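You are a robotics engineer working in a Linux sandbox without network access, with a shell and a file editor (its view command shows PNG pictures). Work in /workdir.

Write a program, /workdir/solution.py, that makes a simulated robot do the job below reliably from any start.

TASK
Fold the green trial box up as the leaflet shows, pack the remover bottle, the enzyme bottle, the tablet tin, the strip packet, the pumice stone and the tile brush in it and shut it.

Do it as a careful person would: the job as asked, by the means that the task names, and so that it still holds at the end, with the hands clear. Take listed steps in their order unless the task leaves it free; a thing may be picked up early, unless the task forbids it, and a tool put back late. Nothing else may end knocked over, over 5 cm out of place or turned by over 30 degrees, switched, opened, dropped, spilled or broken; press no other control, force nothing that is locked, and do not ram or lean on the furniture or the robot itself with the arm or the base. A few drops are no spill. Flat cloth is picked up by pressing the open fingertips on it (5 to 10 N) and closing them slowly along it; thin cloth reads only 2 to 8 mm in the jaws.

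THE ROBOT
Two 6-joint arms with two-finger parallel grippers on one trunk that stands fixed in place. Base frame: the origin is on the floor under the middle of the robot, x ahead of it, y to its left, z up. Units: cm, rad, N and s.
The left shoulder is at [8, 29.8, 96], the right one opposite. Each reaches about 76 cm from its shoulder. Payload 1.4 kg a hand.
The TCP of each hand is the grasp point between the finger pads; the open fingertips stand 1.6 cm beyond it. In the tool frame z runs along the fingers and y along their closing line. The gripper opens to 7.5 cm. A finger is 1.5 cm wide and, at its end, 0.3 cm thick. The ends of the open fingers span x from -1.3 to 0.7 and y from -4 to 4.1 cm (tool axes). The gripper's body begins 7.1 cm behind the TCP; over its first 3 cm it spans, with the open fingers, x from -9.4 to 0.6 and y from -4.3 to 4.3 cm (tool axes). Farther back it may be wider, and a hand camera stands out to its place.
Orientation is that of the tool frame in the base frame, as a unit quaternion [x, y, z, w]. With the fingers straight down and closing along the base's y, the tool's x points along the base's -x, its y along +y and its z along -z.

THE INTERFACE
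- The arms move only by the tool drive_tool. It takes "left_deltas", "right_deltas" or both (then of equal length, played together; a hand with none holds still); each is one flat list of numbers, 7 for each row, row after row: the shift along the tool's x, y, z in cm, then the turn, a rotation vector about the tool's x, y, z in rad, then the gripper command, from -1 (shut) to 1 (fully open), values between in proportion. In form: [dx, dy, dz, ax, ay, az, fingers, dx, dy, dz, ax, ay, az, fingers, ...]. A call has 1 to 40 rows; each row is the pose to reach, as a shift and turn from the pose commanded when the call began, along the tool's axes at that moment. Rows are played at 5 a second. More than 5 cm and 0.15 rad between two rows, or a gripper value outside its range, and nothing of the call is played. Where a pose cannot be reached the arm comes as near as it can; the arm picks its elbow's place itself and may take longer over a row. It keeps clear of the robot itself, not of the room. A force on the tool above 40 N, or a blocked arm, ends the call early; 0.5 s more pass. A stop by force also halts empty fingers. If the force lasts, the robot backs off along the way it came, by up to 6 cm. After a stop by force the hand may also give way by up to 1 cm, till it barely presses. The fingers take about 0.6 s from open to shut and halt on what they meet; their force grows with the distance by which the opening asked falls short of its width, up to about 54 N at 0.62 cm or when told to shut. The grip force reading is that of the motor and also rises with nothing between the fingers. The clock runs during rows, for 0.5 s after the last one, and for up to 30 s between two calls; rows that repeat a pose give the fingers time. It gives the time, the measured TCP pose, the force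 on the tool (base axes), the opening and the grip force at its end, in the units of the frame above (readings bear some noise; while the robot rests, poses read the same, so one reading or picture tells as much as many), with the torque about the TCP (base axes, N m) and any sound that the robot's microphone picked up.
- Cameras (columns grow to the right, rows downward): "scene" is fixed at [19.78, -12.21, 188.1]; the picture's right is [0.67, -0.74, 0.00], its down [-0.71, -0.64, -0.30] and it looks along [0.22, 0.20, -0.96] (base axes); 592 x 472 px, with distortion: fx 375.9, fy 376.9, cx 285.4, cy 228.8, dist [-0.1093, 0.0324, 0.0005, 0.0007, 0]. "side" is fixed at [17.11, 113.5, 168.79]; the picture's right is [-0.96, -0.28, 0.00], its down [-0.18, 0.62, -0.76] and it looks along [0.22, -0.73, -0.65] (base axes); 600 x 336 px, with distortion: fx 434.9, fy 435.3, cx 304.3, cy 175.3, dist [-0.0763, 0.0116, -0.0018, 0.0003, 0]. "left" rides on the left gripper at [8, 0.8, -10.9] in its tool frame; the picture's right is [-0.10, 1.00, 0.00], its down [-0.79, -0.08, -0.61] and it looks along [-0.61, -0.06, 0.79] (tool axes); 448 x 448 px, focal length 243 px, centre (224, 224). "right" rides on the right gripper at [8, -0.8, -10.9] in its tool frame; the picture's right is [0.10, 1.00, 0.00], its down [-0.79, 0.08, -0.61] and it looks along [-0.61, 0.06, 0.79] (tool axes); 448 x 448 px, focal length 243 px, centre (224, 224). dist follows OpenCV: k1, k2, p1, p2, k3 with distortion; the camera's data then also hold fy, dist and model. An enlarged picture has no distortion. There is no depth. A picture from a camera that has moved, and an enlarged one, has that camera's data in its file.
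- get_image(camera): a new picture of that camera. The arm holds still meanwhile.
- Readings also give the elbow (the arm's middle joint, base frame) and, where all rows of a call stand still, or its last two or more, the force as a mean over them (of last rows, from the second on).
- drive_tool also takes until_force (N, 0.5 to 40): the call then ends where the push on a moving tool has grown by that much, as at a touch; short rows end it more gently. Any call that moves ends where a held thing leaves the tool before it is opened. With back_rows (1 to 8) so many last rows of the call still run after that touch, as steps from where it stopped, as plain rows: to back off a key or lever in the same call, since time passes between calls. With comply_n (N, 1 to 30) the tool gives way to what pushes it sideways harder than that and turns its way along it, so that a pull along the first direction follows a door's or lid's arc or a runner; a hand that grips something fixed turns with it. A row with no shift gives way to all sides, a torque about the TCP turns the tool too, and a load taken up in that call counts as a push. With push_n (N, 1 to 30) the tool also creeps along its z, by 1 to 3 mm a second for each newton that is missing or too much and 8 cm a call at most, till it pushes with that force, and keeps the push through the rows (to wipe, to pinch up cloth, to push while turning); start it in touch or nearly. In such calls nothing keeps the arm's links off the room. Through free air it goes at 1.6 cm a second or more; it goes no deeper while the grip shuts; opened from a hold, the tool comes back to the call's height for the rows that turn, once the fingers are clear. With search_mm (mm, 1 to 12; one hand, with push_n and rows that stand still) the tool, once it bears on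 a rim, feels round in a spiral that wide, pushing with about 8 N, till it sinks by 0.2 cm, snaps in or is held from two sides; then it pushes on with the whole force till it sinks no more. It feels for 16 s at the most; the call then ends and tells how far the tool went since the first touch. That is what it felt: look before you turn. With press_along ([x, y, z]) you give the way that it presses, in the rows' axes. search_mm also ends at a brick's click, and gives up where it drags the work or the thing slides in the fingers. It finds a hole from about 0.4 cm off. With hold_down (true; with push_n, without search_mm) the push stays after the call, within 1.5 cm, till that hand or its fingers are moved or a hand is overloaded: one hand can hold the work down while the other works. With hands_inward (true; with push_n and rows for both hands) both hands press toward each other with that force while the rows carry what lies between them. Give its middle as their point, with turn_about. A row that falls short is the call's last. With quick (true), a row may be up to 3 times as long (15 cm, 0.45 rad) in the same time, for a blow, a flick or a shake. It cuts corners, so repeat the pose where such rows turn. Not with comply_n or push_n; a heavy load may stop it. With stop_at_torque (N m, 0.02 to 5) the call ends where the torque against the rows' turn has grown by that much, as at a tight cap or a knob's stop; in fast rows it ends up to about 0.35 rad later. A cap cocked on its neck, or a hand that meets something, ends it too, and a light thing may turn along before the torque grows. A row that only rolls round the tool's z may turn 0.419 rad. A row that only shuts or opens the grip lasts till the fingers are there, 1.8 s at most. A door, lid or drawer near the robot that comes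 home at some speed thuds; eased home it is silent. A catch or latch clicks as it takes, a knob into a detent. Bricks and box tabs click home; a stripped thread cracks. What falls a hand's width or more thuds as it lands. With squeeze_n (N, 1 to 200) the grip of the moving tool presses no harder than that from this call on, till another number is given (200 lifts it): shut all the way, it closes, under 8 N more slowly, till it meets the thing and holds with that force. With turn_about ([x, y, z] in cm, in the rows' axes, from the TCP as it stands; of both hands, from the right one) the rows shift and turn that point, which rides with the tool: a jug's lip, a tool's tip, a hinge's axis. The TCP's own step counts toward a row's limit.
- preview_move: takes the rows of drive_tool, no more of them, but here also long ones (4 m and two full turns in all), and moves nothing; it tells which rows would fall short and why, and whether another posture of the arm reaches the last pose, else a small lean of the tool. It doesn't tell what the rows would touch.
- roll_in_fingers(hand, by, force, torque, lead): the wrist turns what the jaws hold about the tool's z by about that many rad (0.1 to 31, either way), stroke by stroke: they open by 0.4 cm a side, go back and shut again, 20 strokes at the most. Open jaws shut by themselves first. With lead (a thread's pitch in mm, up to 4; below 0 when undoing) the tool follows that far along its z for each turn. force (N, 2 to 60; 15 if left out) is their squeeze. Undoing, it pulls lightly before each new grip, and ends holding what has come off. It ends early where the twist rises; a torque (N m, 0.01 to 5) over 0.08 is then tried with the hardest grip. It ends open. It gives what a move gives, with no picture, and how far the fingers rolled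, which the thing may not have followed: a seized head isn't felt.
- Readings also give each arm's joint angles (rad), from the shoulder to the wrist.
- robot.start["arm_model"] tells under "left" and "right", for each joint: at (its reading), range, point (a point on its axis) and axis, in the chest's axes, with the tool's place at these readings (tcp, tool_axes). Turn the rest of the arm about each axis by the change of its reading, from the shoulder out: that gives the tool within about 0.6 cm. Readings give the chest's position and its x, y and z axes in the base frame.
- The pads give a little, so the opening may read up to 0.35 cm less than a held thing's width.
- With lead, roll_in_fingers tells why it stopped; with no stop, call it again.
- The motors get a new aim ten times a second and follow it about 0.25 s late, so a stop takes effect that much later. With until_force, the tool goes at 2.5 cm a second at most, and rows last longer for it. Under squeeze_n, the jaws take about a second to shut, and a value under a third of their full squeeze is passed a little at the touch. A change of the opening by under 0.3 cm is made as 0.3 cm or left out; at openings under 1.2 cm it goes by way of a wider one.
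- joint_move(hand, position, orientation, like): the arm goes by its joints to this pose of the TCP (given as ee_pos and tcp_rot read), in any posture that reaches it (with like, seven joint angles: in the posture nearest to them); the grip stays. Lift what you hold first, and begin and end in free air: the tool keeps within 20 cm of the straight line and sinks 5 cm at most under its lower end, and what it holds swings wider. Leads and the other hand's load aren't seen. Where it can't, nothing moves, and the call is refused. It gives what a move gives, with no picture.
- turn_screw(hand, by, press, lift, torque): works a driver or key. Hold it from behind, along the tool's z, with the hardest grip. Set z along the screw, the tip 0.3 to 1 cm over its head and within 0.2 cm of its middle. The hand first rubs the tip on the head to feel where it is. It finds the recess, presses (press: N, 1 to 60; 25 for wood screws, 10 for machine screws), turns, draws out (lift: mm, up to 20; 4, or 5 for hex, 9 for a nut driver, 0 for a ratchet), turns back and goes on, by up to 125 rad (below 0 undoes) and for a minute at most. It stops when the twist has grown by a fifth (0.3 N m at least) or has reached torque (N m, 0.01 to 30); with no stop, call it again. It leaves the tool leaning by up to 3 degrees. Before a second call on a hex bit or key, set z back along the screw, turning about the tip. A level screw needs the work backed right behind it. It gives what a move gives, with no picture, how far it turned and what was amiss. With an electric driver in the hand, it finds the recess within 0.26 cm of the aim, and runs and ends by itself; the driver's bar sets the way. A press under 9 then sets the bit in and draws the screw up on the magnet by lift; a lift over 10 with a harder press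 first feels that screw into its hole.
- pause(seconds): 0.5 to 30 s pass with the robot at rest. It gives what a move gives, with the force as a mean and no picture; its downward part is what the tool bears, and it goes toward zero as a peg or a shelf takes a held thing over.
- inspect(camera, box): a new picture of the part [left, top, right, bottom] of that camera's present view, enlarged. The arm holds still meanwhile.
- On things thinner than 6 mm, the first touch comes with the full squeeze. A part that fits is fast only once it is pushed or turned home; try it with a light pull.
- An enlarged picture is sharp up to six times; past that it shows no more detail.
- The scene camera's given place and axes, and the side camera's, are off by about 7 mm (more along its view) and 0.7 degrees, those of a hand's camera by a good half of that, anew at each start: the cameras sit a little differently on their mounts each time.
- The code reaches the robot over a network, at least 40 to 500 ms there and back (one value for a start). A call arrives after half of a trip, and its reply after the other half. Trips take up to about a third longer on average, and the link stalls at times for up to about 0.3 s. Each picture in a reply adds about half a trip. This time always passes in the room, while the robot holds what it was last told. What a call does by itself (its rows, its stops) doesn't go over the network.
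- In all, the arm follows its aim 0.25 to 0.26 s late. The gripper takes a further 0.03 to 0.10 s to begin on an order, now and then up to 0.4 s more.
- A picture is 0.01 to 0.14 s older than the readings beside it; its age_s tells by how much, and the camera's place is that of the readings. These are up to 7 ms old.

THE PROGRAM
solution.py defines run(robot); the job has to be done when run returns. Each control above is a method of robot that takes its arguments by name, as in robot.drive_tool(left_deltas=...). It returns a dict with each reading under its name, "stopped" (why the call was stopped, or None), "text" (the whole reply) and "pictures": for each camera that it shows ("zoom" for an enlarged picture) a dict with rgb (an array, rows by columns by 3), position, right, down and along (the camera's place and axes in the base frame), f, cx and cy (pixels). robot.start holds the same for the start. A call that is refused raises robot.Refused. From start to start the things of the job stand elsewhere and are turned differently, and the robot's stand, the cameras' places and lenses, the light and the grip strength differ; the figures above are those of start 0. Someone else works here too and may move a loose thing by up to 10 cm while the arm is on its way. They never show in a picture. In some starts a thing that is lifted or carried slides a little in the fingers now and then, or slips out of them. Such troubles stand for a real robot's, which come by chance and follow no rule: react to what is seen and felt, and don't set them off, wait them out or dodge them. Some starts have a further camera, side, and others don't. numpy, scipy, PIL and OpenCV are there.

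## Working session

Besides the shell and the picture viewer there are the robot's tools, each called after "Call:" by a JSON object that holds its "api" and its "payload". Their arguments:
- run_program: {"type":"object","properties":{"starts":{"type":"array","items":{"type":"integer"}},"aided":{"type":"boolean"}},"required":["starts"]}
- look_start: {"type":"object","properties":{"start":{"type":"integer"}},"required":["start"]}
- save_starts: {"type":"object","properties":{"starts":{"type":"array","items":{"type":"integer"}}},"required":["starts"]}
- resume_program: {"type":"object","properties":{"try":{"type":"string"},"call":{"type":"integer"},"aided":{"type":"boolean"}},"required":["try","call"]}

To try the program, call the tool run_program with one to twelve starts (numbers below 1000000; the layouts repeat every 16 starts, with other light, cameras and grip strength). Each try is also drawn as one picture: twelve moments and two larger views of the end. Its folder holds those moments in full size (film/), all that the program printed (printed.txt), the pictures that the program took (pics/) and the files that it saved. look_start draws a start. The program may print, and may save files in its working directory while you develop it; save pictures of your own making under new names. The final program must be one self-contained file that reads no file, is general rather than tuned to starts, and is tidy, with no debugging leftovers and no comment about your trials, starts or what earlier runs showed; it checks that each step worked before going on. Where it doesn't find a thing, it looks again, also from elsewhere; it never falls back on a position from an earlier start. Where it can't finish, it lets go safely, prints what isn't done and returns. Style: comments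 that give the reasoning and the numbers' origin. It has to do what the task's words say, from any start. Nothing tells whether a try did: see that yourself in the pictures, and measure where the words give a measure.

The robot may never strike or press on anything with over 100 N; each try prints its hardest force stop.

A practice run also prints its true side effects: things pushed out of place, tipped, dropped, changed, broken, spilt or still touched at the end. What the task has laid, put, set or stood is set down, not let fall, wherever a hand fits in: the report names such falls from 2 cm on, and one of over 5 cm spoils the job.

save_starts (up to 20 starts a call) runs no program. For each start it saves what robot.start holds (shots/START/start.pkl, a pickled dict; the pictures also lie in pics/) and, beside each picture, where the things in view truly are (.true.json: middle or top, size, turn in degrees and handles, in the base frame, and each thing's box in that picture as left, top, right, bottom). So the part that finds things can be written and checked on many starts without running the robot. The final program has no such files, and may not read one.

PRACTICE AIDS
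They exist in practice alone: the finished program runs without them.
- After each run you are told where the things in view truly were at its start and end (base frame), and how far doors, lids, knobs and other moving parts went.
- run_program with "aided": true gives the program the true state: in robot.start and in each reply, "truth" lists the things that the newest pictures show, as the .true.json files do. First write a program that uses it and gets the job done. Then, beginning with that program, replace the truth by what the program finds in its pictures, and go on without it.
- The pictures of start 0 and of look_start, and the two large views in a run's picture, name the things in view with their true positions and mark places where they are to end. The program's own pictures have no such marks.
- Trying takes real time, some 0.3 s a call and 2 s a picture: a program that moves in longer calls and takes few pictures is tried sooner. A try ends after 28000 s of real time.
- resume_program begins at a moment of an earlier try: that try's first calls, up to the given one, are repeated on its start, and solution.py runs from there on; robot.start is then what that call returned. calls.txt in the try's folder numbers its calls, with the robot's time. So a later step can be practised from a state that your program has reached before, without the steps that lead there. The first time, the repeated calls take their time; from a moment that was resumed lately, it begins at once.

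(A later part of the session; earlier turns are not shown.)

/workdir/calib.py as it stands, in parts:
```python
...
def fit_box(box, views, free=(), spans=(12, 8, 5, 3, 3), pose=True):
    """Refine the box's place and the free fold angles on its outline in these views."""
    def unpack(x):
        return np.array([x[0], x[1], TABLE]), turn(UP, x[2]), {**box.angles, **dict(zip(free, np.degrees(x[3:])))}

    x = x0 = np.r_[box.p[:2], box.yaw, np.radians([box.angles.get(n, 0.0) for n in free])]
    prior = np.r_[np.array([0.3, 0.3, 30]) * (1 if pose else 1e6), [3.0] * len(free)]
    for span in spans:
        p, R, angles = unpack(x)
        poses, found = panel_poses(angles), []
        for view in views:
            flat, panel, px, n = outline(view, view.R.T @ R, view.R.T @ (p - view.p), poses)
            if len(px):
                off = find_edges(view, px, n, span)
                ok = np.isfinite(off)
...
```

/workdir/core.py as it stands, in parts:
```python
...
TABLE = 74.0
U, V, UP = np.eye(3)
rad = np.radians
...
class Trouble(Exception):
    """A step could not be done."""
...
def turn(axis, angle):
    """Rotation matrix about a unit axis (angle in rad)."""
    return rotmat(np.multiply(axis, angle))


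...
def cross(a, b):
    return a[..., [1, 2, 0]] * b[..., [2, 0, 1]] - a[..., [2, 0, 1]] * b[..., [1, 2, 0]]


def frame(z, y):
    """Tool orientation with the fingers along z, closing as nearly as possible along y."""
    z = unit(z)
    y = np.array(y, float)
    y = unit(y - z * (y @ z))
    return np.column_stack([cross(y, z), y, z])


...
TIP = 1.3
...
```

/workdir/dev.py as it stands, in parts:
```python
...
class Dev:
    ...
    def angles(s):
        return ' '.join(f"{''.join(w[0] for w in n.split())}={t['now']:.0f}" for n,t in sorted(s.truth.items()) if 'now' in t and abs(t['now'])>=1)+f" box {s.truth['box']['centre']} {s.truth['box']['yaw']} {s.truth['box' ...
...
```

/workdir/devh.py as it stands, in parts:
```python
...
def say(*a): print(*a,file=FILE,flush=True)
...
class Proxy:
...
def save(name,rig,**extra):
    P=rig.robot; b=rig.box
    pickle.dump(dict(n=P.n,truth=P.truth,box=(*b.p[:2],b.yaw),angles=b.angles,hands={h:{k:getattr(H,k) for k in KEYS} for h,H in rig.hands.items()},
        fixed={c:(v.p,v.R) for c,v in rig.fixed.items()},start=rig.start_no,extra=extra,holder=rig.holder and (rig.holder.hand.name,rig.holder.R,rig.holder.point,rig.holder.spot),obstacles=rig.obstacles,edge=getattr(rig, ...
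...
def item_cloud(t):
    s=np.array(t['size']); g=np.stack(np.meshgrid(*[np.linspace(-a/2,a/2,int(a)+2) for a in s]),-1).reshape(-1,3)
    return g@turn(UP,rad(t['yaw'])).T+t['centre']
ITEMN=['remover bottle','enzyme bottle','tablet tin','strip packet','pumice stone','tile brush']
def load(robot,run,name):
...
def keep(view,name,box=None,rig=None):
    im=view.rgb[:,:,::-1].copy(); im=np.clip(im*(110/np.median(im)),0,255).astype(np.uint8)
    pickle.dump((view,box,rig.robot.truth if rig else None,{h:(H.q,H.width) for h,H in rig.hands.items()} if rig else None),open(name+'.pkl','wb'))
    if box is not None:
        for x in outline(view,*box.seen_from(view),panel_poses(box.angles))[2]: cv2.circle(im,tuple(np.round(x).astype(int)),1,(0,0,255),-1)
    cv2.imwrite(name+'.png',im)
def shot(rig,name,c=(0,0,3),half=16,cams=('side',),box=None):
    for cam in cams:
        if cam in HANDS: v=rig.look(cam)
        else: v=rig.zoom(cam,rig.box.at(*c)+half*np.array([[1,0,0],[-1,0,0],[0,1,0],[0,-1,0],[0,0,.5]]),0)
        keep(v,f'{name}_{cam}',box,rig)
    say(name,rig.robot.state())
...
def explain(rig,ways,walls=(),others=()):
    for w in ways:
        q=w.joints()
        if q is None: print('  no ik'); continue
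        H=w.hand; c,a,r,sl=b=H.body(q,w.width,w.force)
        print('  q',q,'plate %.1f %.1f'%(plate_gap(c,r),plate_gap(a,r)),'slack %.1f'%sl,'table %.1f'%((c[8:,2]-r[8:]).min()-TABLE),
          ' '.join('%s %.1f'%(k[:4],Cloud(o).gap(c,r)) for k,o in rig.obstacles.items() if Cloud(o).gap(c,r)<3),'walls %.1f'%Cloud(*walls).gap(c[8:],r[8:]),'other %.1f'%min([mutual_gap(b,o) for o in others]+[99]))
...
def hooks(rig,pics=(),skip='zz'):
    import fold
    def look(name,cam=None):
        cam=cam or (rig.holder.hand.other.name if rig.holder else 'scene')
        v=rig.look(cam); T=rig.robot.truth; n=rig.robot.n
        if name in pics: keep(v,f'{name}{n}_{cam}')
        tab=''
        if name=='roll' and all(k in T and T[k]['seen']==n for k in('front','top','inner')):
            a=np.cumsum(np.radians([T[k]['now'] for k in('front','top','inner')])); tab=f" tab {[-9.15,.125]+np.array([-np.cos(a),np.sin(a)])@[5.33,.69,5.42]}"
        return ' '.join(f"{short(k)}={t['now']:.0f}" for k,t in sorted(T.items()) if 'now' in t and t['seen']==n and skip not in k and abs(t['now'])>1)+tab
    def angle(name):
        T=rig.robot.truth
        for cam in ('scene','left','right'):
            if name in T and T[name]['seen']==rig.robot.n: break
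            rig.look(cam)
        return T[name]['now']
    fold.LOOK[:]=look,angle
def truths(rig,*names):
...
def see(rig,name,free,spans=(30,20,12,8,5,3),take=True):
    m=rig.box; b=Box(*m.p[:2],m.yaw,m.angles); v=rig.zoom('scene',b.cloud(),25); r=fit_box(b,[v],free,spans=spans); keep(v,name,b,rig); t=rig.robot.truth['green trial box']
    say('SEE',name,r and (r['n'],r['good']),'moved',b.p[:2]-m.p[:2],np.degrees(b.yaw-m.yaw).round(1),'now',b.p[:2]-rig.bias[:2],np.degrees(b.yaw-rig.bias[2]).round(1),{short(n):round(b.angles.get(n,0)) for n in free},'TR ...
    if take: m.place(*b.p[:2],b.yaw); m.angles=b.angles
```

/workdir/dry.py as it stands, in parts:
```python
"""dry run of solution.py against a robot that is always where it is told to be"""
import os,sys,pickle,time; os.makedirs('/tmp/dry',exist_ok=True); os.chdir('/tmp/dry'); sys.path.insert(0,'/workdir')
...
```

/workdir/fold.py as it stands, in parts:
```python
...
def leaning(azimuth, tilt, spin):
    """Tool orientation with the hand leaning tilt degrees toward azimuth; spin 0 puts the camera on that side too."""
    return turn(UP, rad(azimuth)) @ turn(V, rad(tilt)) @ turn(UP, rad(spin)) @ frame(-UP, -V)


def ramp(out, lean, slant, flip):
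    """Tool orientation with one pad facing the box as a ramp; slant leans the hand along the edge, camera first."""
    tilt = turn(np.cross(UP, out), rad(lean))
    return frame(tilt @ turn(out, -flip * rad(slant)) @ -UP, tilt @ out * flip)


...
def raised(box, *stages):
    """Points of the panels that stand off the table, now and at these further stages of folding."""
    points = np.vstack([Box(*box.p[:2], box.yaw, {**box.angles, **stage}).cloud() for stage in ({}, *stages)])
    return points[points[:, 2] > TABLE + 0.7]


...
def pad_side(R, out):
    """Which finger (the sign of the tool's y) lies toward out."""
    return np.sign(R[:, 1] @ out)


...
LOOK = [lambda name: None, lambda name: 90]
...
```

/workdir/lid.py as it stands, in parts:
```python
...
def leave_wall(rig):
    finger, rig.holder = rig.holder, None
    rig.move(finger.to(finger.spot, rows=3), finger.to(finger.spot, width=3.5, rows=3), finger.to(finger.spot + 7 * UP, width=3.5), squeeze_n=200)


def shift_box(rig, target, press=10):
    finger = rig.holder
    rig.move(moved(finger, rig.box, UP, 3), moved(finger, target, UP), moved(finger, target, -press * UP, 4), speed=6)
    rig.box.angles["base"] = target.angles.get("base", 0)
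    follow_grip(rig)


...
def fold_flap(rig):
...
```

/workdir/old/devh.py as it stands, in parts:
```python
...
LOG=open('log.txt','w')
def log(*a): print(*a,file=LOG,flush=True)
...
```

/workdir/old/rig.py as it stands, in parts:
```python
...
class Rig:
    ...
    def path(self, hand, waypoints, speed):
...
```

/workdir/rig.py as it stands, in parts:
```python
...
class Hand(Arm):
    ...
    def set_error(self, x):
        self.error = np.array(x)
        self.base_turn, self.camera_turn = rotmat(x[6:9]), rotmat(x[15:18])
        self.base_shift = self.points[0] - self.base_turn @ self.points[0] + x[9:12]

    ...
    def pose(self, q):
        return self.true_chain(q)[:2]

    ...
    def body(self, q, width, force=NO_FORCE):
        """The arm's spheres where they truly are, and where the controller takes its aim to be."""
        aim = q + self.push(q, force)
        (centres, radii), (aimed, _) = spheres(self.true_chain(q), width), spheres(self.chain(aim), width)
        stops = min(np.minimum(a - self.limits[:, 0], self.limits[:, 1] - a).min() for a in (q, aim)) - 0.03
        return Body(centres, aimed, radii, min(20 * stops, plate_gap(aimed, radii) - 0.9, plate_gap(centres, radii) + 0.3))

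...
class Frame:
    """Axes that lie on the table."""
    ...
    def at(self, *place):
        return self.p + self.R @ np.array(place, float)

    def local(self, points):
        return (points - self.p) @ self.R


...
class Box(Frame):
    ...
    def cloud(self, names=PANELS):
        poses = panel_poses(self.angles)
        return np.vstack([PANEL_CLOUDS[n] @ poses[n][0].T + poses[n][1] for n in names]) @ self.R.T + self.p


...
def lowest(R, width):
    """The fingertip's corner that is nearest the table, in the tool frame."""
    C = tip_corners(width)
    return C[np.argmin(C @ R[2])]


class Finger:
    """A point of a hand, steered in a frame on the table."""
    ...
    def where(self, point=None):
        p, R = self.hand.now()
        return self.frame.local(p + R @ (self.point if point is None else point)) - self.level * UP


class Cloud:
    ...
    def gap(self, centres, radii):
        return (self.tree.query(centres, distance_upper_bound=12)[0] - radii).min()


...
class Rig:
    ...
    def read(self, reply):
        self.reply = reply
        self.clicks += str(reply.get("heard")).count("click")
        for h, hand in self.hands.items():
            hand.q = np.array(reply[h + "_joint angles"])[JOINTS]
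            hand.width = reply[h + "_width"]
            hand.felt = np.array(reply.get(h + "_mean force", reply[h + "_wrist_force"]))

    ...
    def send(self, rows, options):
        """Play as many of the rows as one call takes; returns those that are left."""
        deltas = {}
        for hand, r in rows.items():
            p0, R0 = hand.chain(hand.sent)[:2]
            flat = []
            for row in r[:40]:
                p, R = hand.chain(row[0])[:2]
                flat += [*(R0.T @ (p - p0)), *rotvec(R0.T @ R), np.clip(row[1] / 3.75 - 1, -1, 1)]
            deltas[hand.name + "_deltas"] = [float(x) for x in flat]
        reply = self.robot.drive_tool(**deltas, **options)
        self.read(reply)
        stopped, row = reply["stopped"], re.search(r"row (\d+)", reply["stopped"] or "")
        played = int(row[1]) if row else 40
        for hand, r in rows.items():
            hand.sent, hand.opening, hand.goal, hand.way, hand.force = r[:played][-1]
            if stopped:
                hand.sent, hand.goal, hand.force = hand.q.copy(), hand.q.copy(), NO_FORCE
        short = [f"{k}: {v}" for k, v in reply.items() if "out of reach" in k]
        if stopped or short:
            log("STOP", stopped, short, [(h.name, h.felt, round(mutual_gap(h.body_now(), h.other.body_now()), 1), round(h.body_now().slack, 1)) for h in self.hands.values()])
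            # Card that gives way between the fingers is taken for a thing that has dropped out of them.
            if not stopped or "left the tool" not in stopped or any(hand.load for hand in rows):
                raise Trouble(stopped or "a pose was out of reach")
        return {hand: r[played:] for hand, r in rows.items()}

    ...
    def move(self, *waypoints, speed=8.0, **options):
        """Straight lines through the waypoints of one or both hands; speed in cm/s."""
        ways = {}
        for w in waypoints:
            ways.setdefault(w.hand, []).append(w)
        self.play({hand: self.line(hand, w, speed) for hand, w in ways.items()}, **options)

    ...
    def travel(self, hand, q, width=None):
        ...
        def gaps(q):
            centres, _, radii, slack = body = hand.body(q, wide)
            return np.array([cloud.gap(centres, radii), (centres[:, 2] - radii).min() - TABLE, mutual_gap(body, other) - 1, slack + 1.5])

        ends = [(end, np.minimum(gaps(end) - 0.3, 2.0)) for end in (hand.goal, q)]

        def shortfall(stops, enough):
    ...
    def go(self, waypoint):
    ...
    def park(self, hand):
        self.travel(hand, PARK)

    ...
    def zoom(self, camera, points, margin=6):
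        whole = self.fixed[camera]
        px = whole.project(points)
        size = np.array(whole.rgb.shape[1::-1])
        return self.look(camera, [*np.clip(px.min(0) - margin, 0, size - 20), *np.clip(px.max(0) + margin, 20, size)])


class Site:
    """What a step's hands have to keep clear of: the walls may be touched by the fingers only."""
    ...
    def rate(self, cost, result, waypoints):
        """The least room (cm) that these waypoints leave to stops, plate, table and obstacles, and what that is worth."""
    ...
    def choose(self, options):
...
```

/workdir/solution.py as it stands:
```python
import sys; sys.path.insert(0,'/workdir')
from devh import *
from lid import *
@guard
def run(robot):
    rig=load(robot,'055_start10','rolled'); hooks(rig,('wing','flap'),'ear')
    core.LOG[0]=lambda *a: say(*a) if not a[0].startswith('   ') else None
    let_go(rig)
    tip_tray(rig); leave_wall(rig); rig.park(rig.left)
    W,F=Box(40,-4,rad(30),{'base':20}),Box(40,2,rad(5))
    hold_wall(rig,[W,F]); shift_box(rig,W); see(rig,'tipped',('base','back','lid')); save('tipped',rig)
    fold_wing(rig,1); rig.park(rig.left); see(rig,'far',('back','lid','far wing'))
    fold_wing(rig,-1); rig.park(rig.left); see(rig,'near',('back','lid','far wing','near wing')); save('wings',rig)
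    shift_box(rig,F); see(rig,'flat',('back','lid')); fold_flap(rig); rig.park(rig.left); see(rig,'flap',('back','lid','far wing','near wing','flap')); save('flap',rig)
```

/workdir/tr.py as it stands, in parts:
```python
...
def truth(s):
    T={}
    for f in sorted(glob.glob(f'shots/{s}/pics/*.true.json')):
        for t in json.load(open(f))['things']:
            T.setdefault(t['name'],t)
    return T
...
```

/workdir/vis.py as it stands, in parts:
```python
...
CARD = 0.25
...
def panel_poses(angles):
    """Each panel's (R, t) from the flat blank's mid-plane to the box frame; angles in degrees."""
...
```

View /workdir/v/a.png

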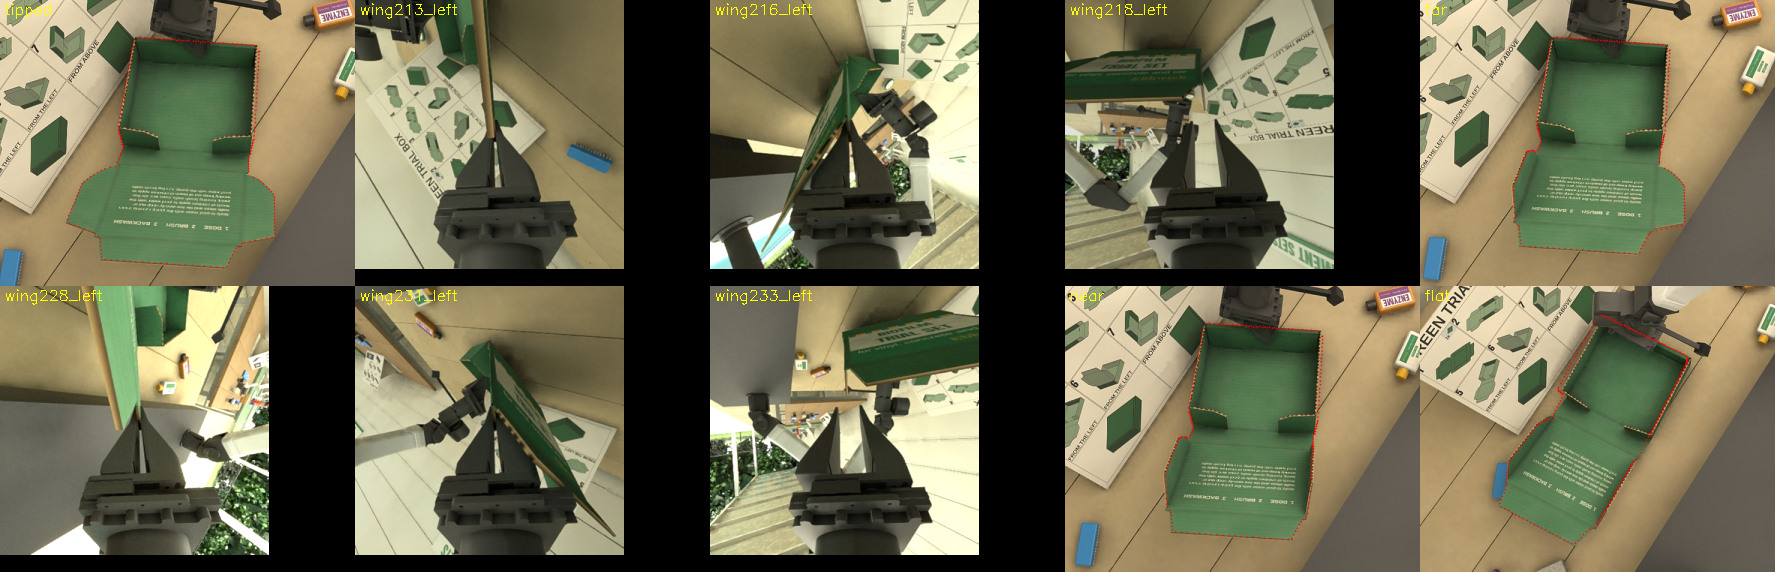

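```bash
cd /workdir
python3 - <<'E'
s=open('calib.py').read()
s=s.replace("prior = np.r_[np.array([0.3, 0.3, 30]) * (1 if pose else 1e6), [3.0] * len(free)]","prior = np.r_[np.array([0.3, 0.3, 30]) * (1 if pose else 1e6), [3000.0 if n == 'lid' else 3.0 for n in free]]")
open('calib.py','w').write(s)
s=open('rig.py').read()
s=s.replace('''            centres, _, radii, slack = body = hand.body(q, wide)
''','''            centres, _, radii, slack = body = hand.body(q, wide)
            if hand.load is not None:
                p, R = hand.pose(q)
                centres, radii = np.vstack([centres, hand.load @ R.T + p]), np.r_[radii, [1.0] * len(hand.load)]
''').replace("any(hand.load for hand in rows)","any(hand.load is not None for hand in rows)")
open('rig.py','w').write(s)
open('pack.py','w').write('''from lid import *

Kind = namedtuple("Kind", "name size spot across")
KINDS = [Kind("remover bottle", (9.0, 4.2, 2.3), (-5.9, -2.6), U), Kind("enzyme bottle", (9.0, 4.2, 2.3), (-0.45, -2.6), U),
         Kind("tablet tin", (5.2, 5.2, 2.3), (5.5, -4.5), U), Kind("strip packet", (8.5, 3.4, 2.0), (-4.3, 5.0), V),
         Kind("pumice stone", (6.5, 3.4, 2.2), (5.6, 1.1), V), Kind("tile brush", (7.2, 2.8, 2.3), (5.0, 5.4), V)]
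GRIP_HEIGHT = 0.7


def block(size):
    return np.stack(np.meshgrid(*(np.linspace(-a / 2, a / 2, int(a) + 2) for a in size)), -1).reshape(-1, 3) + size[2] / 2 * UP


def plan_item(rig, kind, item):
    box, width = rig.box, kind.size[1]
    yaws = np.radians(range(0, 180, 20)) if kind.size[0] == width else [0]

    def options():
        for hand, yaw, slant, flip, way in product(rig.hands.values(), yaws, (0, 15, -15, 30, 45), (1, -1), (1, -1)):
            source = Frame(*item.p[:2], item.yaw + yaw)
            target = Frame(*box.at(*kind.spot, 0)[:2], box.yaw + np.arctan2(-way * kind.across[0], way * kind.across[1]))
            R = ramp(V, 0, slant, flip)
            point = lowest(R, 0) * [1, 0, 1] if slant else (-0.1, 0, TIP)
            take, put = Finger(hand, source, R, min(width + 2.6, 7.5), point), Finger(hand, target, R, width + 0.6, point)
            yield abs(slant) / 20, (take, put), [take.to(GRIP_HEIGHT * UP), take.to(7 * UP), put.to((GRIP_HEIGHT + CARD) * UP), put.to(8.5 * UP)]
    return Site([cloud for name, cloud in rig.obstacles.items() if name != kind.name], [raised(box)]).choose(options())


def pack_item(rig, kind, item):
    choice = plan_item(rig, kind, item)
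    take, put = choice.result
    hand, low = take.hand, GRIP_HEIGHT * UP
    log("PLAN", kind.name, hand.name, round(choice.margin, 1), take.R[:, 2])
    rig.go(take.to(7 * UP))
    rig.move(take.to(low), take.to(low, width=0, rows=4), rest=5, squeeze_n=25)
    log("  took", hand.width, take.where())
    del rig.obstacles[kind.name]
    hand.load = (block(kind.size) - low) @ take.R + take.point
    rig.move(take.to(8 * UP, width=0))
    rig.go(put.to(8.5 * UP, width=0))
    rig.move(put.to(low + 1.5 * UP, width=0), put.to(low + CARD * UP, -2 * UP, 4, width=0), rest=3)
    log("  set", hand.width, put.where(), hand.felt)
    hand.load = None
    rig.move(put.to(low + CARD * UP, rows=3), put.to(low + CARD * UP, rows=2), put.to(8.5 * UP), squeeze_n=200)
''')
s=open('lid.py').read()
s+='''

def shut_lid(rig):
    box, left, right = rig.box, rig.left, rig.right
    course = [(box.angles["back"], 0, 50), (42, 5, 48), (55, 12, 45), (65, 21, 40), (73, 31, 35), (80, 42, 30), (85, 53, 25), (88, 63, 20)]

    def spot(name, v, z, **angles):
        turned, shift = panel_poses(angles)[name]
        return turned @ [0, v, z] + shift

    def pushers():
        for slant, flip in product((0, 15, 30), (1, -1)):
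            def to(back, lid, lean, off=0.0, v=29.2, slant=slant, flip=flip):
                R = ramp(V, lean, slant, flip)
                return Finger(left, box, R, 7.5, (-0.1, 3.75 * pad_side(R, V), TIP)).to(spot("lid", v, -0.15 - off, back=back, lid=lid), rows=4)
            yield slant / 30, to, [to(*course[0], 2, 36), *(to(*c) for c in course)]
    site = Site(rig.obstacles.values())
    choice = site.choose(pushers())
    push = choice.result
    front = Finger(right, box, frame((0, np.sin(rad(48)), -np.cos(rad(48))), U), 6.0, (-0.1, 0, TIP))
    back = Finger(left, box, frame(-UP, -U), 6.0, (0.65, 0, TIP))
    log("PLAN shut", choice.margin, site.rate(0, 1, [front.to((0, -8.2, 6.3)), front.to((0, -10, 11))]).margin, site.rate(0, 1, [back.to((0, 9.6, 0))]).margin, front.R[:, 0], back.R[:, 0])
    rest = np.array([0, -8.0, 6.1])
    rig.go(front.to(rest + 4 * UP))
    rig.move(front.to(rest + 0.5 * UP), front.to(rest, -10 * UP, 5))
    rig.holder, front.spot = front, rest
    log("  front", front.where() - rest, right.felt)
    rig.go(push(*course[0], 2, 36))
    rig.move(push(*course[0], 2), *(push(*c) for c in course[:5]))
    log("  half", LOOK[0]("shut"))
    rig.move(*(push(*c) for c in course[5:]))
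    log("  down", left.felt, LOOK[0]("shut"))

    def flap(lid, angle, off=0.0, force=0.0, rows=3):
        return front.to(spot("flap", 34.6, -0.3 - off, back=88, lid=lid, flap=angle), force * V, rows)
    rig.holder = None
    rig.move(front.to(rest, rows=3), front.to(rest - 4.5 * V + 0.7 * UP), flap(63, 72, 2), flap(66, 82, 0, 0.5))
    log("  touch", right.felt, LOOK[0]("shut", "right"))
    box.angles.update(back=88, lid=66, flap=82)
    rig.move(push(*course[-1], 4))
    rig.holder = front
    rig.go(back.to((0, 12, 3)))
    rig.move(back.to((0, 11.5, 0.6)), back.to((0, 9.7, 0.5)), back.to((0, 9.6, 0), -6 * UP, 3))
    log("  backed", back.where(), LOOK[0]("shut", "right"))
    rig.move(flap(68, 96, 0, 2), flap(70, 110, 0, 3))
    log("  folded", right.felt, LOOK[0]("shut", "right"))
    rig.move(flap(75, 110, 0, 3), flap(81, 108, 0, 3, 5))
    log("  entered", front.where(), right.felt, LOOK[0]("shut", "right"))
    top = np.array([0, -6.5, 6.1])
    rig.move(front.to((0, -10, 7.5), rows=3), front.to((0, -9.5, 11)), front.to(top + 4.5 * UP))
    log("  free", LOOK[0]("shut", "right"))
    rig.move(front.to(top, -4 * UP, 10), front.to(top, -8 * UP, 3), rest=5)
    log("  pressed", front.where(), right.felt, LOOK[0]("shut", "right"))
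    rig.holder = None
    rig.move(front.to(top, rows=2), front.to(top + 6 * UP), back.to((0, 9.6, 0.3), rows=2), back.to((0, 12.5, 3)))
    box.angles.update(back=90, lid=90, flap=90)
'''
open('lid.py','w').write(s)
s=open('devh.py').read()
s=s.replace("        if name in pics: keep(v,f'{name}{n}_{cam}')\n","        if name in pics:\n            if name=='shut' and 'side' in rig.fixed: keep(rig.zoom('side',rig.box.at(0,0,7)+16*np.array([[1,0,0],[-1,0,0],[0,1,0],[0,-1,0],[0,0,.6]]),0),f'{name}{n}_side')\n            keep(v,f'{name}{n}_{cam}')\n")
s=s.replace("t['seen']==n and skip","t['seen']>=n and skip")
open('devh.py','w').write(s)
open('solution.py','w').write('''import sys; sys.path.insert(0,'/workdir')
from devh import *
from pack import *
@guard
def run(robot):
    rig=load(robot,'057_start10','wings'); hooks(rig,('shut',),'ear')
    core.LOG[0]=lambda *a: say(*a) if not a[0].startswith('   ') else None
    rig.box.angles.update(back=27,lid=-2)
    F=Box(40,2,rad(5))
    shift_box(rig,F); see(rig,'flat',('back',)); fold_flap(rig); rig.park(rig.left); shift_box(rig,Box(41,-1,rad(10))); leave_wall(rig); rig.park(rig.right)
    see(rig,'flap',('back','flap')); save('flap',rig)
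    for k in KINDS:
        t=rig.robot.truth[k.name]; pack_item(rig,k,Frame(*(t['centre'][:2]+rig.bias[:2]),rad(t['yaw'])))
        if k.name=='tablet tin': rig.park(rig.right)
    rig.park(rig.left); see(rig,'packed',('back','flap')); save('packed',rig)
    for n in ITEMN: t=rig.robot.truth[n]; say(n,rig.box.local(t['centre']+np.r_[rig.bias[:2],0]),round(t['yaw']-np.degrees(rig.box.yaw)),t['tilt'])
    shut_lid(rig); rig.park(rig.left); rig.park(rig.right); see(rig,'shut',('back','lid','flap')); shot(rig,'end')
''')
E
python3 dry.py 10 | cut -c1-160
```

```text
PLAN flap 4.239631720985297 32
EXC ['run:13', 'pack_item:31'] TypeError('cannot unpack non-iterable NoneType object')
 dry 0 s
```

```bash
cd /workdir && cat > /tmp/e.py <<'E'
import sys,os,pickle; os.chdir('/tmp'); sys.path.insert(0,'/workdir')
from devh import *
from pack import *
import rig as RG
rig=load(None,'../../tmp/dry','flap'); T=pickle.load(open('/tmp/dry/st_flap.pkl','rb'))['truth']
ch=Site.choose
def choose(s,options):
    o=sorted(options,key=lambda o:o[0]); c=ch(s,o); print(c.score,c.margin, c.result and (c.result[0].hand.name,c.result[0].R[:,2]))
    if c.margin<0:
        for x in [x for x in o if x[1][0].hand.name==HN][:4]: print(x[1][0].R[:,0]); explain(rig,x[2][::2],[raised(rig.box)])
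    return c
Site.choose=choose
for i,k in enumerate(KINDS):
    HN='right' if i<3 else 'left'
    t=T[k.name]; print(k.name,t['centre']); plan_item(rig,k,Frame(*(t['centre'][:2]+rig.bias[:2]),rad(t['yaw'])))
E
python3 /tmp/e.py | cut -c1-170 | head -40
```

```text
remover bottle [20.6, -25.1, 75.1]
-99 -99 None
[-1.  0.  0.]
  q [ 0.6   0.07  2.78  0.28  1.57 -1.13] plate -1.9 -1.9 slack -2.8 table 6.4 remo 0.2 walls 6.7 other 99.0
  q [0.62 0.61 1.91 0.6  1.57 2.  ] plate 12.9 12.1 slack 0.5 table 6.7  walls 1.5 other 99.0
[-1.  0.  0.]
  q [ 0.6   0.07  2.78  0.28  1.57 -1.13] plate -1.9 -1.9 slack -2.8 table 6.4 remo 0.2 walls 6.7 other 99.0
  q [ 0.82  0.74  1.67  0.71  1.57 -0.94] plate 11.3 10.4 slack 9.5 table 6.7  walls 1.5 other 99.0
[1. 0. 0.]
  q [0.05 0.01 2.84 0.27 1.58 1.47] plate -1.6 -1.9 slack -2.8 table 6.4 remo 0.2 walls inf other 99.0
  q [ 0.82  0.74  1.67  0.71  1.57 -0.94] plate 11.3 10.4 slack 9.5 table 6.7  walls 1.5 other 99.0
[1. 0. 0.]
  q [0.05 0.01 2.84 0.27 1.58 1.47] plate -1.6 -1.9 slack -2.8 table 6.4 remo 0.2 walls inf other 99.0
  q [0.62 0.61 1.91 0.6  1.57 2.  ] plate 12.9 12.1 slack 0.5 table 6.7  walls 1.5 other 99.0
enzyme bottle [29.5, -32.4, 75.1]
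0.0 1.5053246056097396 ('right', array([ 0.,  0., -1.]))
tablet tin [58.4, -28.1, 75.1]
-0.8310137058640796 1.4594931470679602 ('right', array([-0.26,  0.  , -0.97]))
strip packet [35.9, 50.6, 75.0]
0.0 2.2100073408484096 ('left', array([ 0.,  0., -1.]))
pumice stone [30.2, 43.3, 75.1]
-0.75 2.594300914643141 ('left', array([ 0.26,  0.  , -0.97]))
tile brush [49.2, 33.8, 75.1]
-1.6116506868148388 0.6941746565925806 ('left', array([ 0.,  0., -1.]))
```

```bash
cd /workdir && cat > /tmp/e.py <<'E'
import sys,os,pickle,json; os.chdir('/tmp'); sys.path.insert(0,'/workdir')
from devh import *
from pack import *
rig=load(None,'../../tmp/dry','flap')
for H in rig.hands.values(): H.set_error(np.zeros(18))
for s in range(16):
    T={}
    for c in ('side','left','right','scene'):
        f=f'/workdir/shots/{s}/pics/000_{c}.true.json'
        if os.path.exists(f):
            for t in json.load(open(f))['things'] if 'things' in json.load(open(f)) else list(json.load(open(f)).values())[-1]: T[t['name']]=t
    out=f'{s:2d}'
    for k in KINDS:
        if k.name not in T: out+=' | ?'.ljust(24); continue
        t=T[k.name]; w=k.size[1]
        def o():
            for hand,yaw,slant,lean,flip in product(rig.hands.values(),np.radians(range(0,180,20)) if k.size[0]==w else [0],(0,15,-15,30,-30,45,-45),(0,12,-12,24,-24,36,-36),(1,-1)):
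                R=ramp(V,lean,slant,flip); f=Finger(hand,Frame(*t['centre'][:2],rad(t['yaw'])+yaw),R,min(w+2.6,7.5),(-.1,0,TIP))
                yield abs(slant)/30+abs(lean)/6,(hand.name[0],slant,lean),[f.to(UP),f.to(6*UP)]
        c=Site([item_cloud(T[n]) for n in ITEMN if n in T and n!=k.name]).choose(o())
        out+=(f" |{t['centre'][0]:.0f},{t['centre'][1]:.0f} "+('-' if c.result is None else '%s s%d l%d %.1f'%(*c.result,c.margin))).ljust(24)
    print(out)
E
python3 /tmp/e.py
```

```text
 0 |63,-26 r s30 l0 4.7    |40,-23 r s0 l0 6.4     |71,-15 r s45 l0 1.6    |33,48 l s0 l0 6.4      |31,33 l s0 l0 4.3      |71,43 l s45 l0 1.6    
 1 |39,-45 r s0 l0 5.3     |45,-32 r s0 l0 5.0     |58,-20 r s0 l0 1.6     |56,28 l s15 l0 3.5     |53,46 l s0 l0 1.4      |60,18 l s0 l12 3.0    
 2 |31,-33 r s0 l0 3.8     |61,-39 r s30 l0 5.5    |50,-28 r s0 l0 5.5     |39,54 l s0 l0 3.4      |43,30 l s0 l0 6.4      |30,42 l s0 l0 4.8     
 3 |23,-31 r s-15 l0 1.6   |37,-39 r s0 l0 6.4     |58,-26 r s0 l0 3.3     |38,55 l s0 l0 6.4      |28,41 l s0 l0 2.4      |47,38 l s0 l0 6.4     
 4 |26,-16 r s0 l0 1.8     |35,-29 r s0 l0 3.5     |46,-24 r s0 l0 2.2     |24,54 l s0 l0 5.8      |53,49 l s15 l0 5.3     |48,40 l s0 l0 3.3     
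 5 |34,-32 r s0 l0 4.9     |63,-22 r s30 l0 3.1    |49,-18 r s0 l0 4.1     |69,46 l s45 l0 1.6     |39,52 l s0 l0 6.4      |54,59 l s30 l0 5.5    
 6 |24,-32 r s0 l12 1.9    |42,-34 r s0 l0 3.0     |48,-24 r s0 l0 6.4     |27,54 l s0 l0 6.4      |37,36 l s0 l0 6.4      |58,35 l s15 l0 6.2    
 7 |28,-26 r s0 l0 3.5     |51,-18 r s0 l0 5.7     |40,-28 r s0 l0 3.4     |42,49 l s0 l0 3.5      |30,58 l s0 l0 6.4      |43,38 l s0 l0 2.9     
 8 |33,-28 r s0 l0 4.3     |47,-31 r s0 l0 1.7     |68,-33 r s45 l0 1.6    |67,25 l s30 l0 5.5     |52,43 l s0 l0 4.6      |43,53 l s0 l0 4.2     
 9 |34,-30 r s0 l0 4.2     |44,-40 r s0 l0 5.3     |59,-42 r s-15 l0 3.9   |55,31 l s0 l0 1.4      |73,25 l s45 l12 1.5    |62,0 r s45 l0 1.6     
10 |21,-25 r s0 l-24 0.3   |30,-32 r s0 l0 2.2     |58,-28 r s0 l0 4.0     |36,51 l s0 l0 1.9      |30,43 l s0 l0 2.7      |49,34 l s0 l0 3.4     
11 |36,-21 r s0 l0 4.5     |50,-33 r s0 l0 5.9     |65,-21 r s30 l0 5.5    |54,55 l s15 l0 6.2     |42,53 l s0 l0 2.7      |64,31 l s30 l0 5.5    
12 |34,-53 r s0 l0 6.4     |30,-39 r s0 l0 4.4     |57,-50 r s-15 l0 2.3   |37,33 l s0 l0 6.4      |57,18 l s15 l0 6.2     |60,36 l s-15 l0 3.9   
13 |38,-37 r s0 l0 6.2     |25,-31 r s0 l0 1.5     |53,-25 r s0 l0 6.1     |28,47 l s0 l0 2.9      |45,44 l s0 l0 6.4      |64,45 l s30 l0 3.5    
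14 |30,-42 r s0 l0 4.1     |41,-32 r s0 l0 5.5     |51,-21 r s0 l0 6.3     |46,45 l s0 l0 3.8      |23,47 l s0 l0 2.8      |33,44 l s0 l0 4.3     
15 |52,-53 r s15 l0 6.2    |59,-36 r s15 l0 6.2    |38,-51 r s0 l0 3.8     |38,39 l s0 l0 6.4      |61,27 l s-15 l0 3.9    |71,21 l s-15 l24 1.3  
```

```bash
cd /workdir && python3 - <<'E'
s=open('pack.py').read()
s=s.replace('''def pack_item(rig, kind, item):
    choice = plan_item(rig, kind, item)
''','''def shove(rig, kind, item):
    """Slide a thing that can't be taken where it lies to a better place, with the shut fingertips."""
    others = [cloud for name, cloud in rig.obstacles.items() if name != kind.name]
    free, points = Cloud(*others, rig.box.cloud()), block(kind.size) @ item.R.T
    ways = [(length, turn(UP, rad(a)) @ U) for length in (5, 9) for a in range(0, 360, 30)]
    for length, way in sorted(ways, key=lambda w: w[0] + abs(np.linalg.norm(item.p + w[0] * w[1] - [12, np.sign(item.p[1]) * 28, TABLE]) - 32)):
        there = Frame(*(item.p + length * way)[:2], item.yaw)
        if there.p[0] < rig.edge + 4 or min(free.gap(item.p + t * way + points, 0) for t in (length / 2, length)) < 1.5 or plan_item(rig, kind, there).margin < 0.5:
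            continue
        side = np.abs(points @ cross(UP, way)) < 1.2
        start = item.p - TABLE * UP + ((points[side] @ way).min() - 1.2) * way + 0.8 * UP

        def options():
            for hand, azimuth, tilt, spin in product(rig.hands.values(), range(0, 360, 45), (5, 20, 35, 50), (-90, -45, 0, 45, 90, 180)):
                finger = Finger(hand, Frame(), leaning(azimuth, tilt, spin))
                path = [finger.to(start + 5 * UP), finger.to(start), finger.to(start + (length + 1) * way), finger.to(start + length * way + 5 * UP)]
                yield tilt / 20, path, path
        choice = Site(others + [rig.box.cloud()], [rig.obstacles[kind.name]]).choose(options())
        if choice.margin > 0:
            log("PLAN shove", length, way, choice.margin, choice.result[0].R[:, 2])
            rig.go(choice.result[0])
            rig.move(*choice.result[1:], speed=6)
            rig.obstacles[kind.name] = points + there.p
            return there
    raise Trouble(f"the {kind.name} is out of reach")


def pack_item(rig, kind, item):
    choice = plan_item(rig, kind, item)
    if choice.margin < 0:
        item = LOOK[2](kind, shove(rig, kind, item))
        choice = plan_item(rig, kind, item)
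''')
open('pack.py','w').write(s)
s=open('devh.py').read()
s=s.replace("    fold.LOOK[:]=look,angle","""    def item(kind,guess):
        rig.zoom('scene',guess.p+np.array([[6,6,0],[-6,-6,0],[6,-6,0],[-6,6,0]])); t=rig.robot.truth[kind.name]
        if t['seen']<rig.robot.n: rig.park(rig.right); rig.park(rig.left); rig.look('scene'); t=rig.robot.truth[kind.name]
        say('item',t['centre'],t['yaw'],guess.p)
        return Frame(*(t['centre'][:2]+rig.bias[:2]),rad(t['yaw'])) if t['seen']==rig.robot.n else guess
    fold.LOOK[:]=look,angle,item""")
open('devh.py','w').write(s)
E
python3 dry.py 10 | cut -c1-160
```

```text
PLAN flap 4.239631720985297 32
EXC ['run:13', 'pack_item:59', 'shove:53'] Trouble('the remover bottle is out of reach')
 dry 1 s
```

```bash
cd /workdir && cat > /tmp/e.py <<'E'
import sys,os,pickle; os.chdir('/tmp'); sys.path.insert(0,'/workdir')
from devh import *
from pack import *
rig=load(None,'../../tmp/dry','flap'); T=pickle.load(open('/tmp/dry/st_flap.pkl','rb'))['truth']
ch=Site.choose; N=[0]
def choose(s,options):
    o=sorted(options,key=lambda o:o[0]); c=ch(s,o); print(len(o),round(c.margin,1),o[0][2][1].place)
    if len(o)>300 and N[0]<1:
        N[0]+=1
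        for x in [x for x in o if x[1][0].hand.name=='right' and x[1][0].R[0,2]<-.3 and abs(x[1][0].R[1,2])<.1][:12:2]: print(x[1][0].R[:,2],x[1][0].R[:,0]); explain(rig,x[2][:2])
    return c
Site.choose=choose
k=KINDS[0]; t=T[k.name]
try: shove(rig,k,Frame(*(t['centre'][:2]+rig.bias[:2]),rad(t['yaw'])))
except Exception as e: print(repr(e))
E
python3 /tmp/e.py | cut -c1-150 | head -40
```

```text
40 1.2 [ 25.5  -22.32  81.  ]
384 -0.4 [ 17.87 -26.73  74.8 ]
[-0.34  0.   -0.94] [ 0. -1. -0.]
  q [ 0.38  0.03  2.58  0.85  1.45 -1.23] plate 1.2 0.8 slack -0.1 table 9.4  walls inf other 99.0
  q [ 0.38  0.25  2.64  0.56  1.45 -1.23] plate -1.9 -1.9 slack -2.8 table 4.4 remo -0.3 walls inf other 99.0
[-0.34  0.   -0.94] [ 0.94  0.   -0.34]
  q [ 0.25 -0.25  2.73  0.99  1.5  -2.92] plate -1.0 -0.5 slack -17.9 table 11.4  walls inf other 99.0
  q [ 0.25  0.    2.83  0.64  1.5  -2.93] plate -1.9 -1.9 slack -17.9 table 6.4 remo 0.5 walls inf other 99.0
[-0.34  0.   -0.94] [ 0.  1. -0.]
  q [-0.02 -0.01  2.62  0.86  1.59  1.53] plate 1.2 0.7 slack -0.2 table 9.4  walls inf other 99.0
  q [-0.03  0.23  2.68  0.57  1.59  1.53] plate -1.9 -1.9 slack -2.8 table 4.4 remo -0.3 enzy 2.2 walls inf other 99.0
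[-0.57  0.   -0.82] [ 0. -1. -0.]
  q [ 0.31  0.32  2.38  1.01  1.4  -1.33] plate 1.4 1.0 slack 0.1 table 7.3  walls inf other 99.0
  q [ 0.31  0.51  2.41  0.8   1.4  -1.33] plate 0.1 -0.6 slack -1.5 table 2.3 remo -0.5 enzy 2.2 walls inf other 99.0
[-0.57  0.   -0.82] [ 0.82  0.   -0.57]
  q [ 0.18  0.08  2.54  1.11  1.48 -3.01] plate 0.3 0.1 slack -19.5 table 9.8  walls inf other 99.0
  q [ 0.18  0.29  2.59  0.84  1.48 -3.01] plate -0.4 -0.4 slack -19.5 table 4.8 remo 0.1 enzy 2.8 walls inf other 99.0
[-0.57  0.   -0.82] [ 0.  1. -0.]
  q [-0.02  0.3   2.42  1.02  1.6   1.54] plate 1.4 0.9 slack -0.0 table 7.3  walls inf other 99.0
  q [-0.02  0.5   2.44  0.79  1.6   1.54] plate 0.1 -0.6 slack -1.5 table 2.3 remo -0.6 enzy 0.1 walls inf other 99.0
40 1.5 [ 28.97 -20.32  81.  ]
384 -0.4 [ 17.87 -26.73  74.8 ]
40 -0.5 [ 23.67 -20.49  81.  ]
40 1.3 [ 25.67 -17.03  81.  ]
384 -0.1 [ 18.16 -30.05  74.8 ]
40 -99 [ 21.17 -19.82  81.  ]
40 -99 [ 21.17 -15.82  81.  ]
Trouble('the remover bottle is out of reach')
```

```bash
cd /workdir && python3 - <<'E'
s=open('pack.py').read()
s=s.replace("product(rig.hands.values(), range(0, 360, 45), (5, 20, 35, 50), (-90, -45, 0, 45, 90, 180))","product([rig.left if item.p[1] > 0 else rig.right], range(0, 360, 30), (10, 25, 37, 48), range(-180, 180, 30))").replace("if choice.margin > 0:\n            log(\"PLAN shove","if choice.margin > -0.3:\n            log(\"PLAN shove")
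open('pack.py','w').write(s)
E
python3 dry.py 10 | cut -c1-160
```

```text
PLAN flap 4.239631720985297 32
PLAN shove 5 [0.87 0.5  0.  ] 0.020155085901362224 [-0.74  0.   -0.67]
PLAN remover bottle right 1.2 [ 0.  0. -1.]
PLAN enzyme bottle right 1.5 [ 0.  0. -1.]
PLAN tablet tin right 1.5 [-0.26  0.   -0.97]
PLAN strip packet left 2.2 [ 0.  0. -1.]
PLAN pumice stone left 2.6 [ 0.26  0.   -0.97]
PLAN tile brush left 0.7 [ 0.  0. -1.]
PLAN shut 9.0 2.734633753801032 -99 [-0.    0.67  0.74] [ 0. -1.  0.]
DRY tight left 10.5 -2.4
DRY tight right 10.8 -2.4
DRY tight left 10.5 -0.5
DRY tight right 10.8 -0.5
DRY tight left 8.8 0.0
DRY tight right 10.8 0.0
EXC ['run:17', 'shut_lid:180', 'go:341'] Trouble("the left arm can't reach [38.9 10.8 77. ]")
 dry 2 s
```

```bash
cd /workdir && python3 - <<'E'
s=open('lid.py').read()
s=s.replace("""    course = [(box.angles["back"], 0, 50), (42, 5, 48), (55, 12, 45), (65, 21, 40), (73, 31, 35), (80, 42, 30), (85, 53, 25), (88, 63, 20)]
""","""    course = [(box.angles["back"], 0, 60, 29.5), (45, 5, 58, 29), (60, 15, 55, 28), (72, 28, 50, 26), (81, 42, 45, 24), (86, 54, 40, 23), (88, 63, 35, 23)]
""")
s=s.replace("""            def to(back, lid, lean, off=0.0, v=29.2, slant=slant, flip=flip):
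                R = ramp(V, lean, slant, flip)
                return Finger(left, box, R, 7.5, (-0.1, 3.75 * pad_side(R, V), TIP)).to(spot("lid", v, -0.15 - off, back=back, lid=lid), rows=4)
            yield slant / 30, to, [to(*course[0], 2, 36), *(to(*c) for c in course)]
""","""            def to(back, lid, lean, v, off=0.0, draw=0.0, slant=slant, flip=flip):
                return Finger(left, box, ramp(V, lean, slant, flip), 0.0, (-0.1, 0, TIP)).to(spot("lid", v + draw, -0.4 - off, back=back, lid=lid), rows=4)
            yield slant / 30, to, [to(*course[0], 2.5, 6), to(*course[0], 2.5), *(to(*c) for c in course)]
""")
s=s.replace("back = Finger(left, box, frame(-UP, -U), 6.0, (0.65, 0, TIP))","back = Finger(left, box, box.R.T @ push(*course[-1]).R, 0.0, (-0.1, 0, TIP))")
s=s.replace("[back.to((0, 9.6, 0))]","[back.to((0, 9.6, 3.8))]")
s=s.replace("""    rig.go(push(*course[0], 2, 36))
    rig.move(push(*course[0], 2), *(push(*c) for c in course[:5]))""","""    rig.go(push(*course[0], 2.5, 6))
    rig.move(push(*course[0], 2.5), *(push(*c) for c in course[:4]))""").replace("course[5:]","course[4:]")
s=s.replace("""    rig.move(push(*course[-1], 4))
    rig.holder = front
    rig.go(back.to((0, 12, 3)))
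    rig.move(back.to((0, 11.5, 0.6)), back.to((0, 9.7, 0.5)), back.to((0, 9.6, 0), -6 * UP, 3))
""","""    stop = np.array([0, 9.7, 3.8])
    rig.move(push(*course[-1], 2), back.to((0, 11.5, 8)), back.to(stop + 2 * V), back.to(stop, rows=3))
""")
s=s.replace("rig.move(flap(68, 96, 0, 2), flap(70, 110, 0, 3))","rig.move(flap(68, 96, 0, 2), flap(70, 110, 0, 3), back.to(stop, -2 * V, 6))")
s=s.replace("back.to((0, 9.6, 0.3), rows=2), back.to((0, 12.5, 3)))","back.to(stop, rows=2), back.to(stop + 3 * V + 2 * UP))")
open('lid.py','w').write(s)
E
python3 dry.py 10 | cut -c1-160 | tail -5
```

```text
PLAN strip packet left 2.2 [ 0.  0. -1.]
PLAN pumice stone left 2.6 [ 0.26  0.   -0.97]
PLAN tile brush left 0.7 [ 0.  0. -1.]
PLAN shut 3.8475482467076008 2.734633753801032 4.840307026064548 [-0.    0.67  0.74] [-1.  0.  0.]
 dry 3 s
```

Call:
{"api": "resume_program", "payload": {"try": "057_start10", "call": 241, "aided": true}}

```text
start 10: the program ran to its end; ended at 703 s after 18 calls; force stops 0; side effects: none; picture: runs/058_start10/film.png
truly, at the start (base frame, cm): green trial box middle [35.3, -3.2, 74.1], turned -3.0 degrees; remover bottle middle [20.6, -25.1, 75.1], turned 98.0 degrees; green trial box inside top [35.3, -3.0, 74.3], turned -3.0 degrees; enzyme bottle middle [29.5, -32.4, 75.1], turned 48.0 degrees; tablet tin middle [58.4, -28.1, 75.1], turned 80.0 degrees; strip packet middle [35.9, 50.6, 75.0], turned 174.0 degrees; pumice stone middle [30.2, 43.3, 75.1], turned 57.0 degrees; tile brush middle [49.2, 33.8, 75.1], turned 117.0 degrees; green trial box front wall middle [34.6, -15.0, 74.1], turned to -0.0 degrees (shut 90.0, open 0.0); green trial box wall top middle [34.4, -18.0, 74.1], turned to -0.0 degrees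 (shut 90.0, open 0.0); green trial box left front ear middle [21.8, -14.1, 74.1], turned to -0.0 degrees (shut 90.0, open 0.0); green trial box inner wall middle [34.3, -20.9, 74.1], turned to -0.0 degrees (shut 90.0, open 0.0); green trial box left side middle [22.5, -2.4, 74.1], turned to 0.0 degrees (shut 90.0, open 0.0); green trial box right front ear middle [47.4, -15.6, 74.1], turned to -0.0 degrees (shut 90.0, open 0.0); green trial box right side middle [48.1, -3.9, 74.1], turned to 0.0 degrees (shut 90.0, open 0.0); green trial box back wall middle [36.0, 8.6, 74.1], turned to -0.0 degrees (shut 90.0, open 0.0)
truly, at the end (base frame, cm): green trial box middle [40.7, -1.5, 74.1], turned 9.0 degrees; remover bottle middle [20.6, -25.1, 75.1], turned 98.0 degrees; green trial box inside top [40.7, -1.3, 74.3], turned 9.0 degrees; enzyme bottle middle [29.5, -32.4, 75.1], turned 48.0 degrees; tablet tin middle [58.4, -28.1, 75.1], turned 80.0 degrees; strip packet middle [35.9, 50.6, 75.0], turned 174.0 degrees; pumice stone middle [30.2, 43.3, 75.1], turned 57.0 degrees; tile brush middle [49.2, 33.8, 75.1], turned 117.0 degrees; green trial box left side middle [30.7, -3.1, 76.8], turned to 89.0 degrees (shut 90.0, open 0.0); green trial box lid flap middle [36.0, 27.4, 86.4], turned to 69.4 degrees (shut 90.0, open 0.0); green trial box wall top middle [42.2, -10.2, 79.5], turned to 85.1 degrees (shut 90.0, open 0.0); green trial box front wall middle [42.2, -10.5, 76.8], turned to 89.5 degrees (shut 90.0, open 0.0); green trial box inner wall middle [42.1, -9.8, 76.9], turned to 94.1 degrees (shut 90.0, open 0.0); green trial box left lid wing middle [27.5, 17.7, 82.4], turned to 82.5 degrees (shut 90.0, open 0.0); green trial box left back ear middle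 [32.1, 6.4, 76.9], turned to 82.8 degrees (shut 90.0, open 0.0); green trial box lid middle [37.2, 19.9, 80.4], turned to -1.2 degrees (shut 90.0, open 0.0)
truly, parts that move: green trial box front wall turns from 90 (shut) to 0 (open) degrees: -0 at the start, -0 to 90.5 on the way, 89.5 at the end; green trial box wall top turns from 90 (shut) to 0 (open) degrees: -0 at the start, -0 to 88.3 on the way, 85.1 at the end; green trial box left front ear turns from 90 (shut) to 0 (open) degrees: -0 at the start, -0 to -0 on the way, -0 at the end; green trial box inner wall turns from 90 (shut) to 0 (open) degrees: -0 at the start, -0 to 96.2 on the way, 94.1 at the end; green trial box left side turns from 90 (shut) to 0 (open) degrees: 0 at the start, 0 to 90 on the way, 89 at the end; green trial box right front ear turns from 90 (shut) to 0 (open) degrees: -0 at the start, -0 to -0 on the way, -0 at the end; green trial box right side turns from 90 (shut) to 0 (open) degrees: 0 at the start, 0 to 90.1 on the way, 89.2 at the end; green trial box back wall turns from 90 (shut) to 0 (open) degrees: -0 at the start, -0.1 to 80.7 on the way, 27.2 at the end
```

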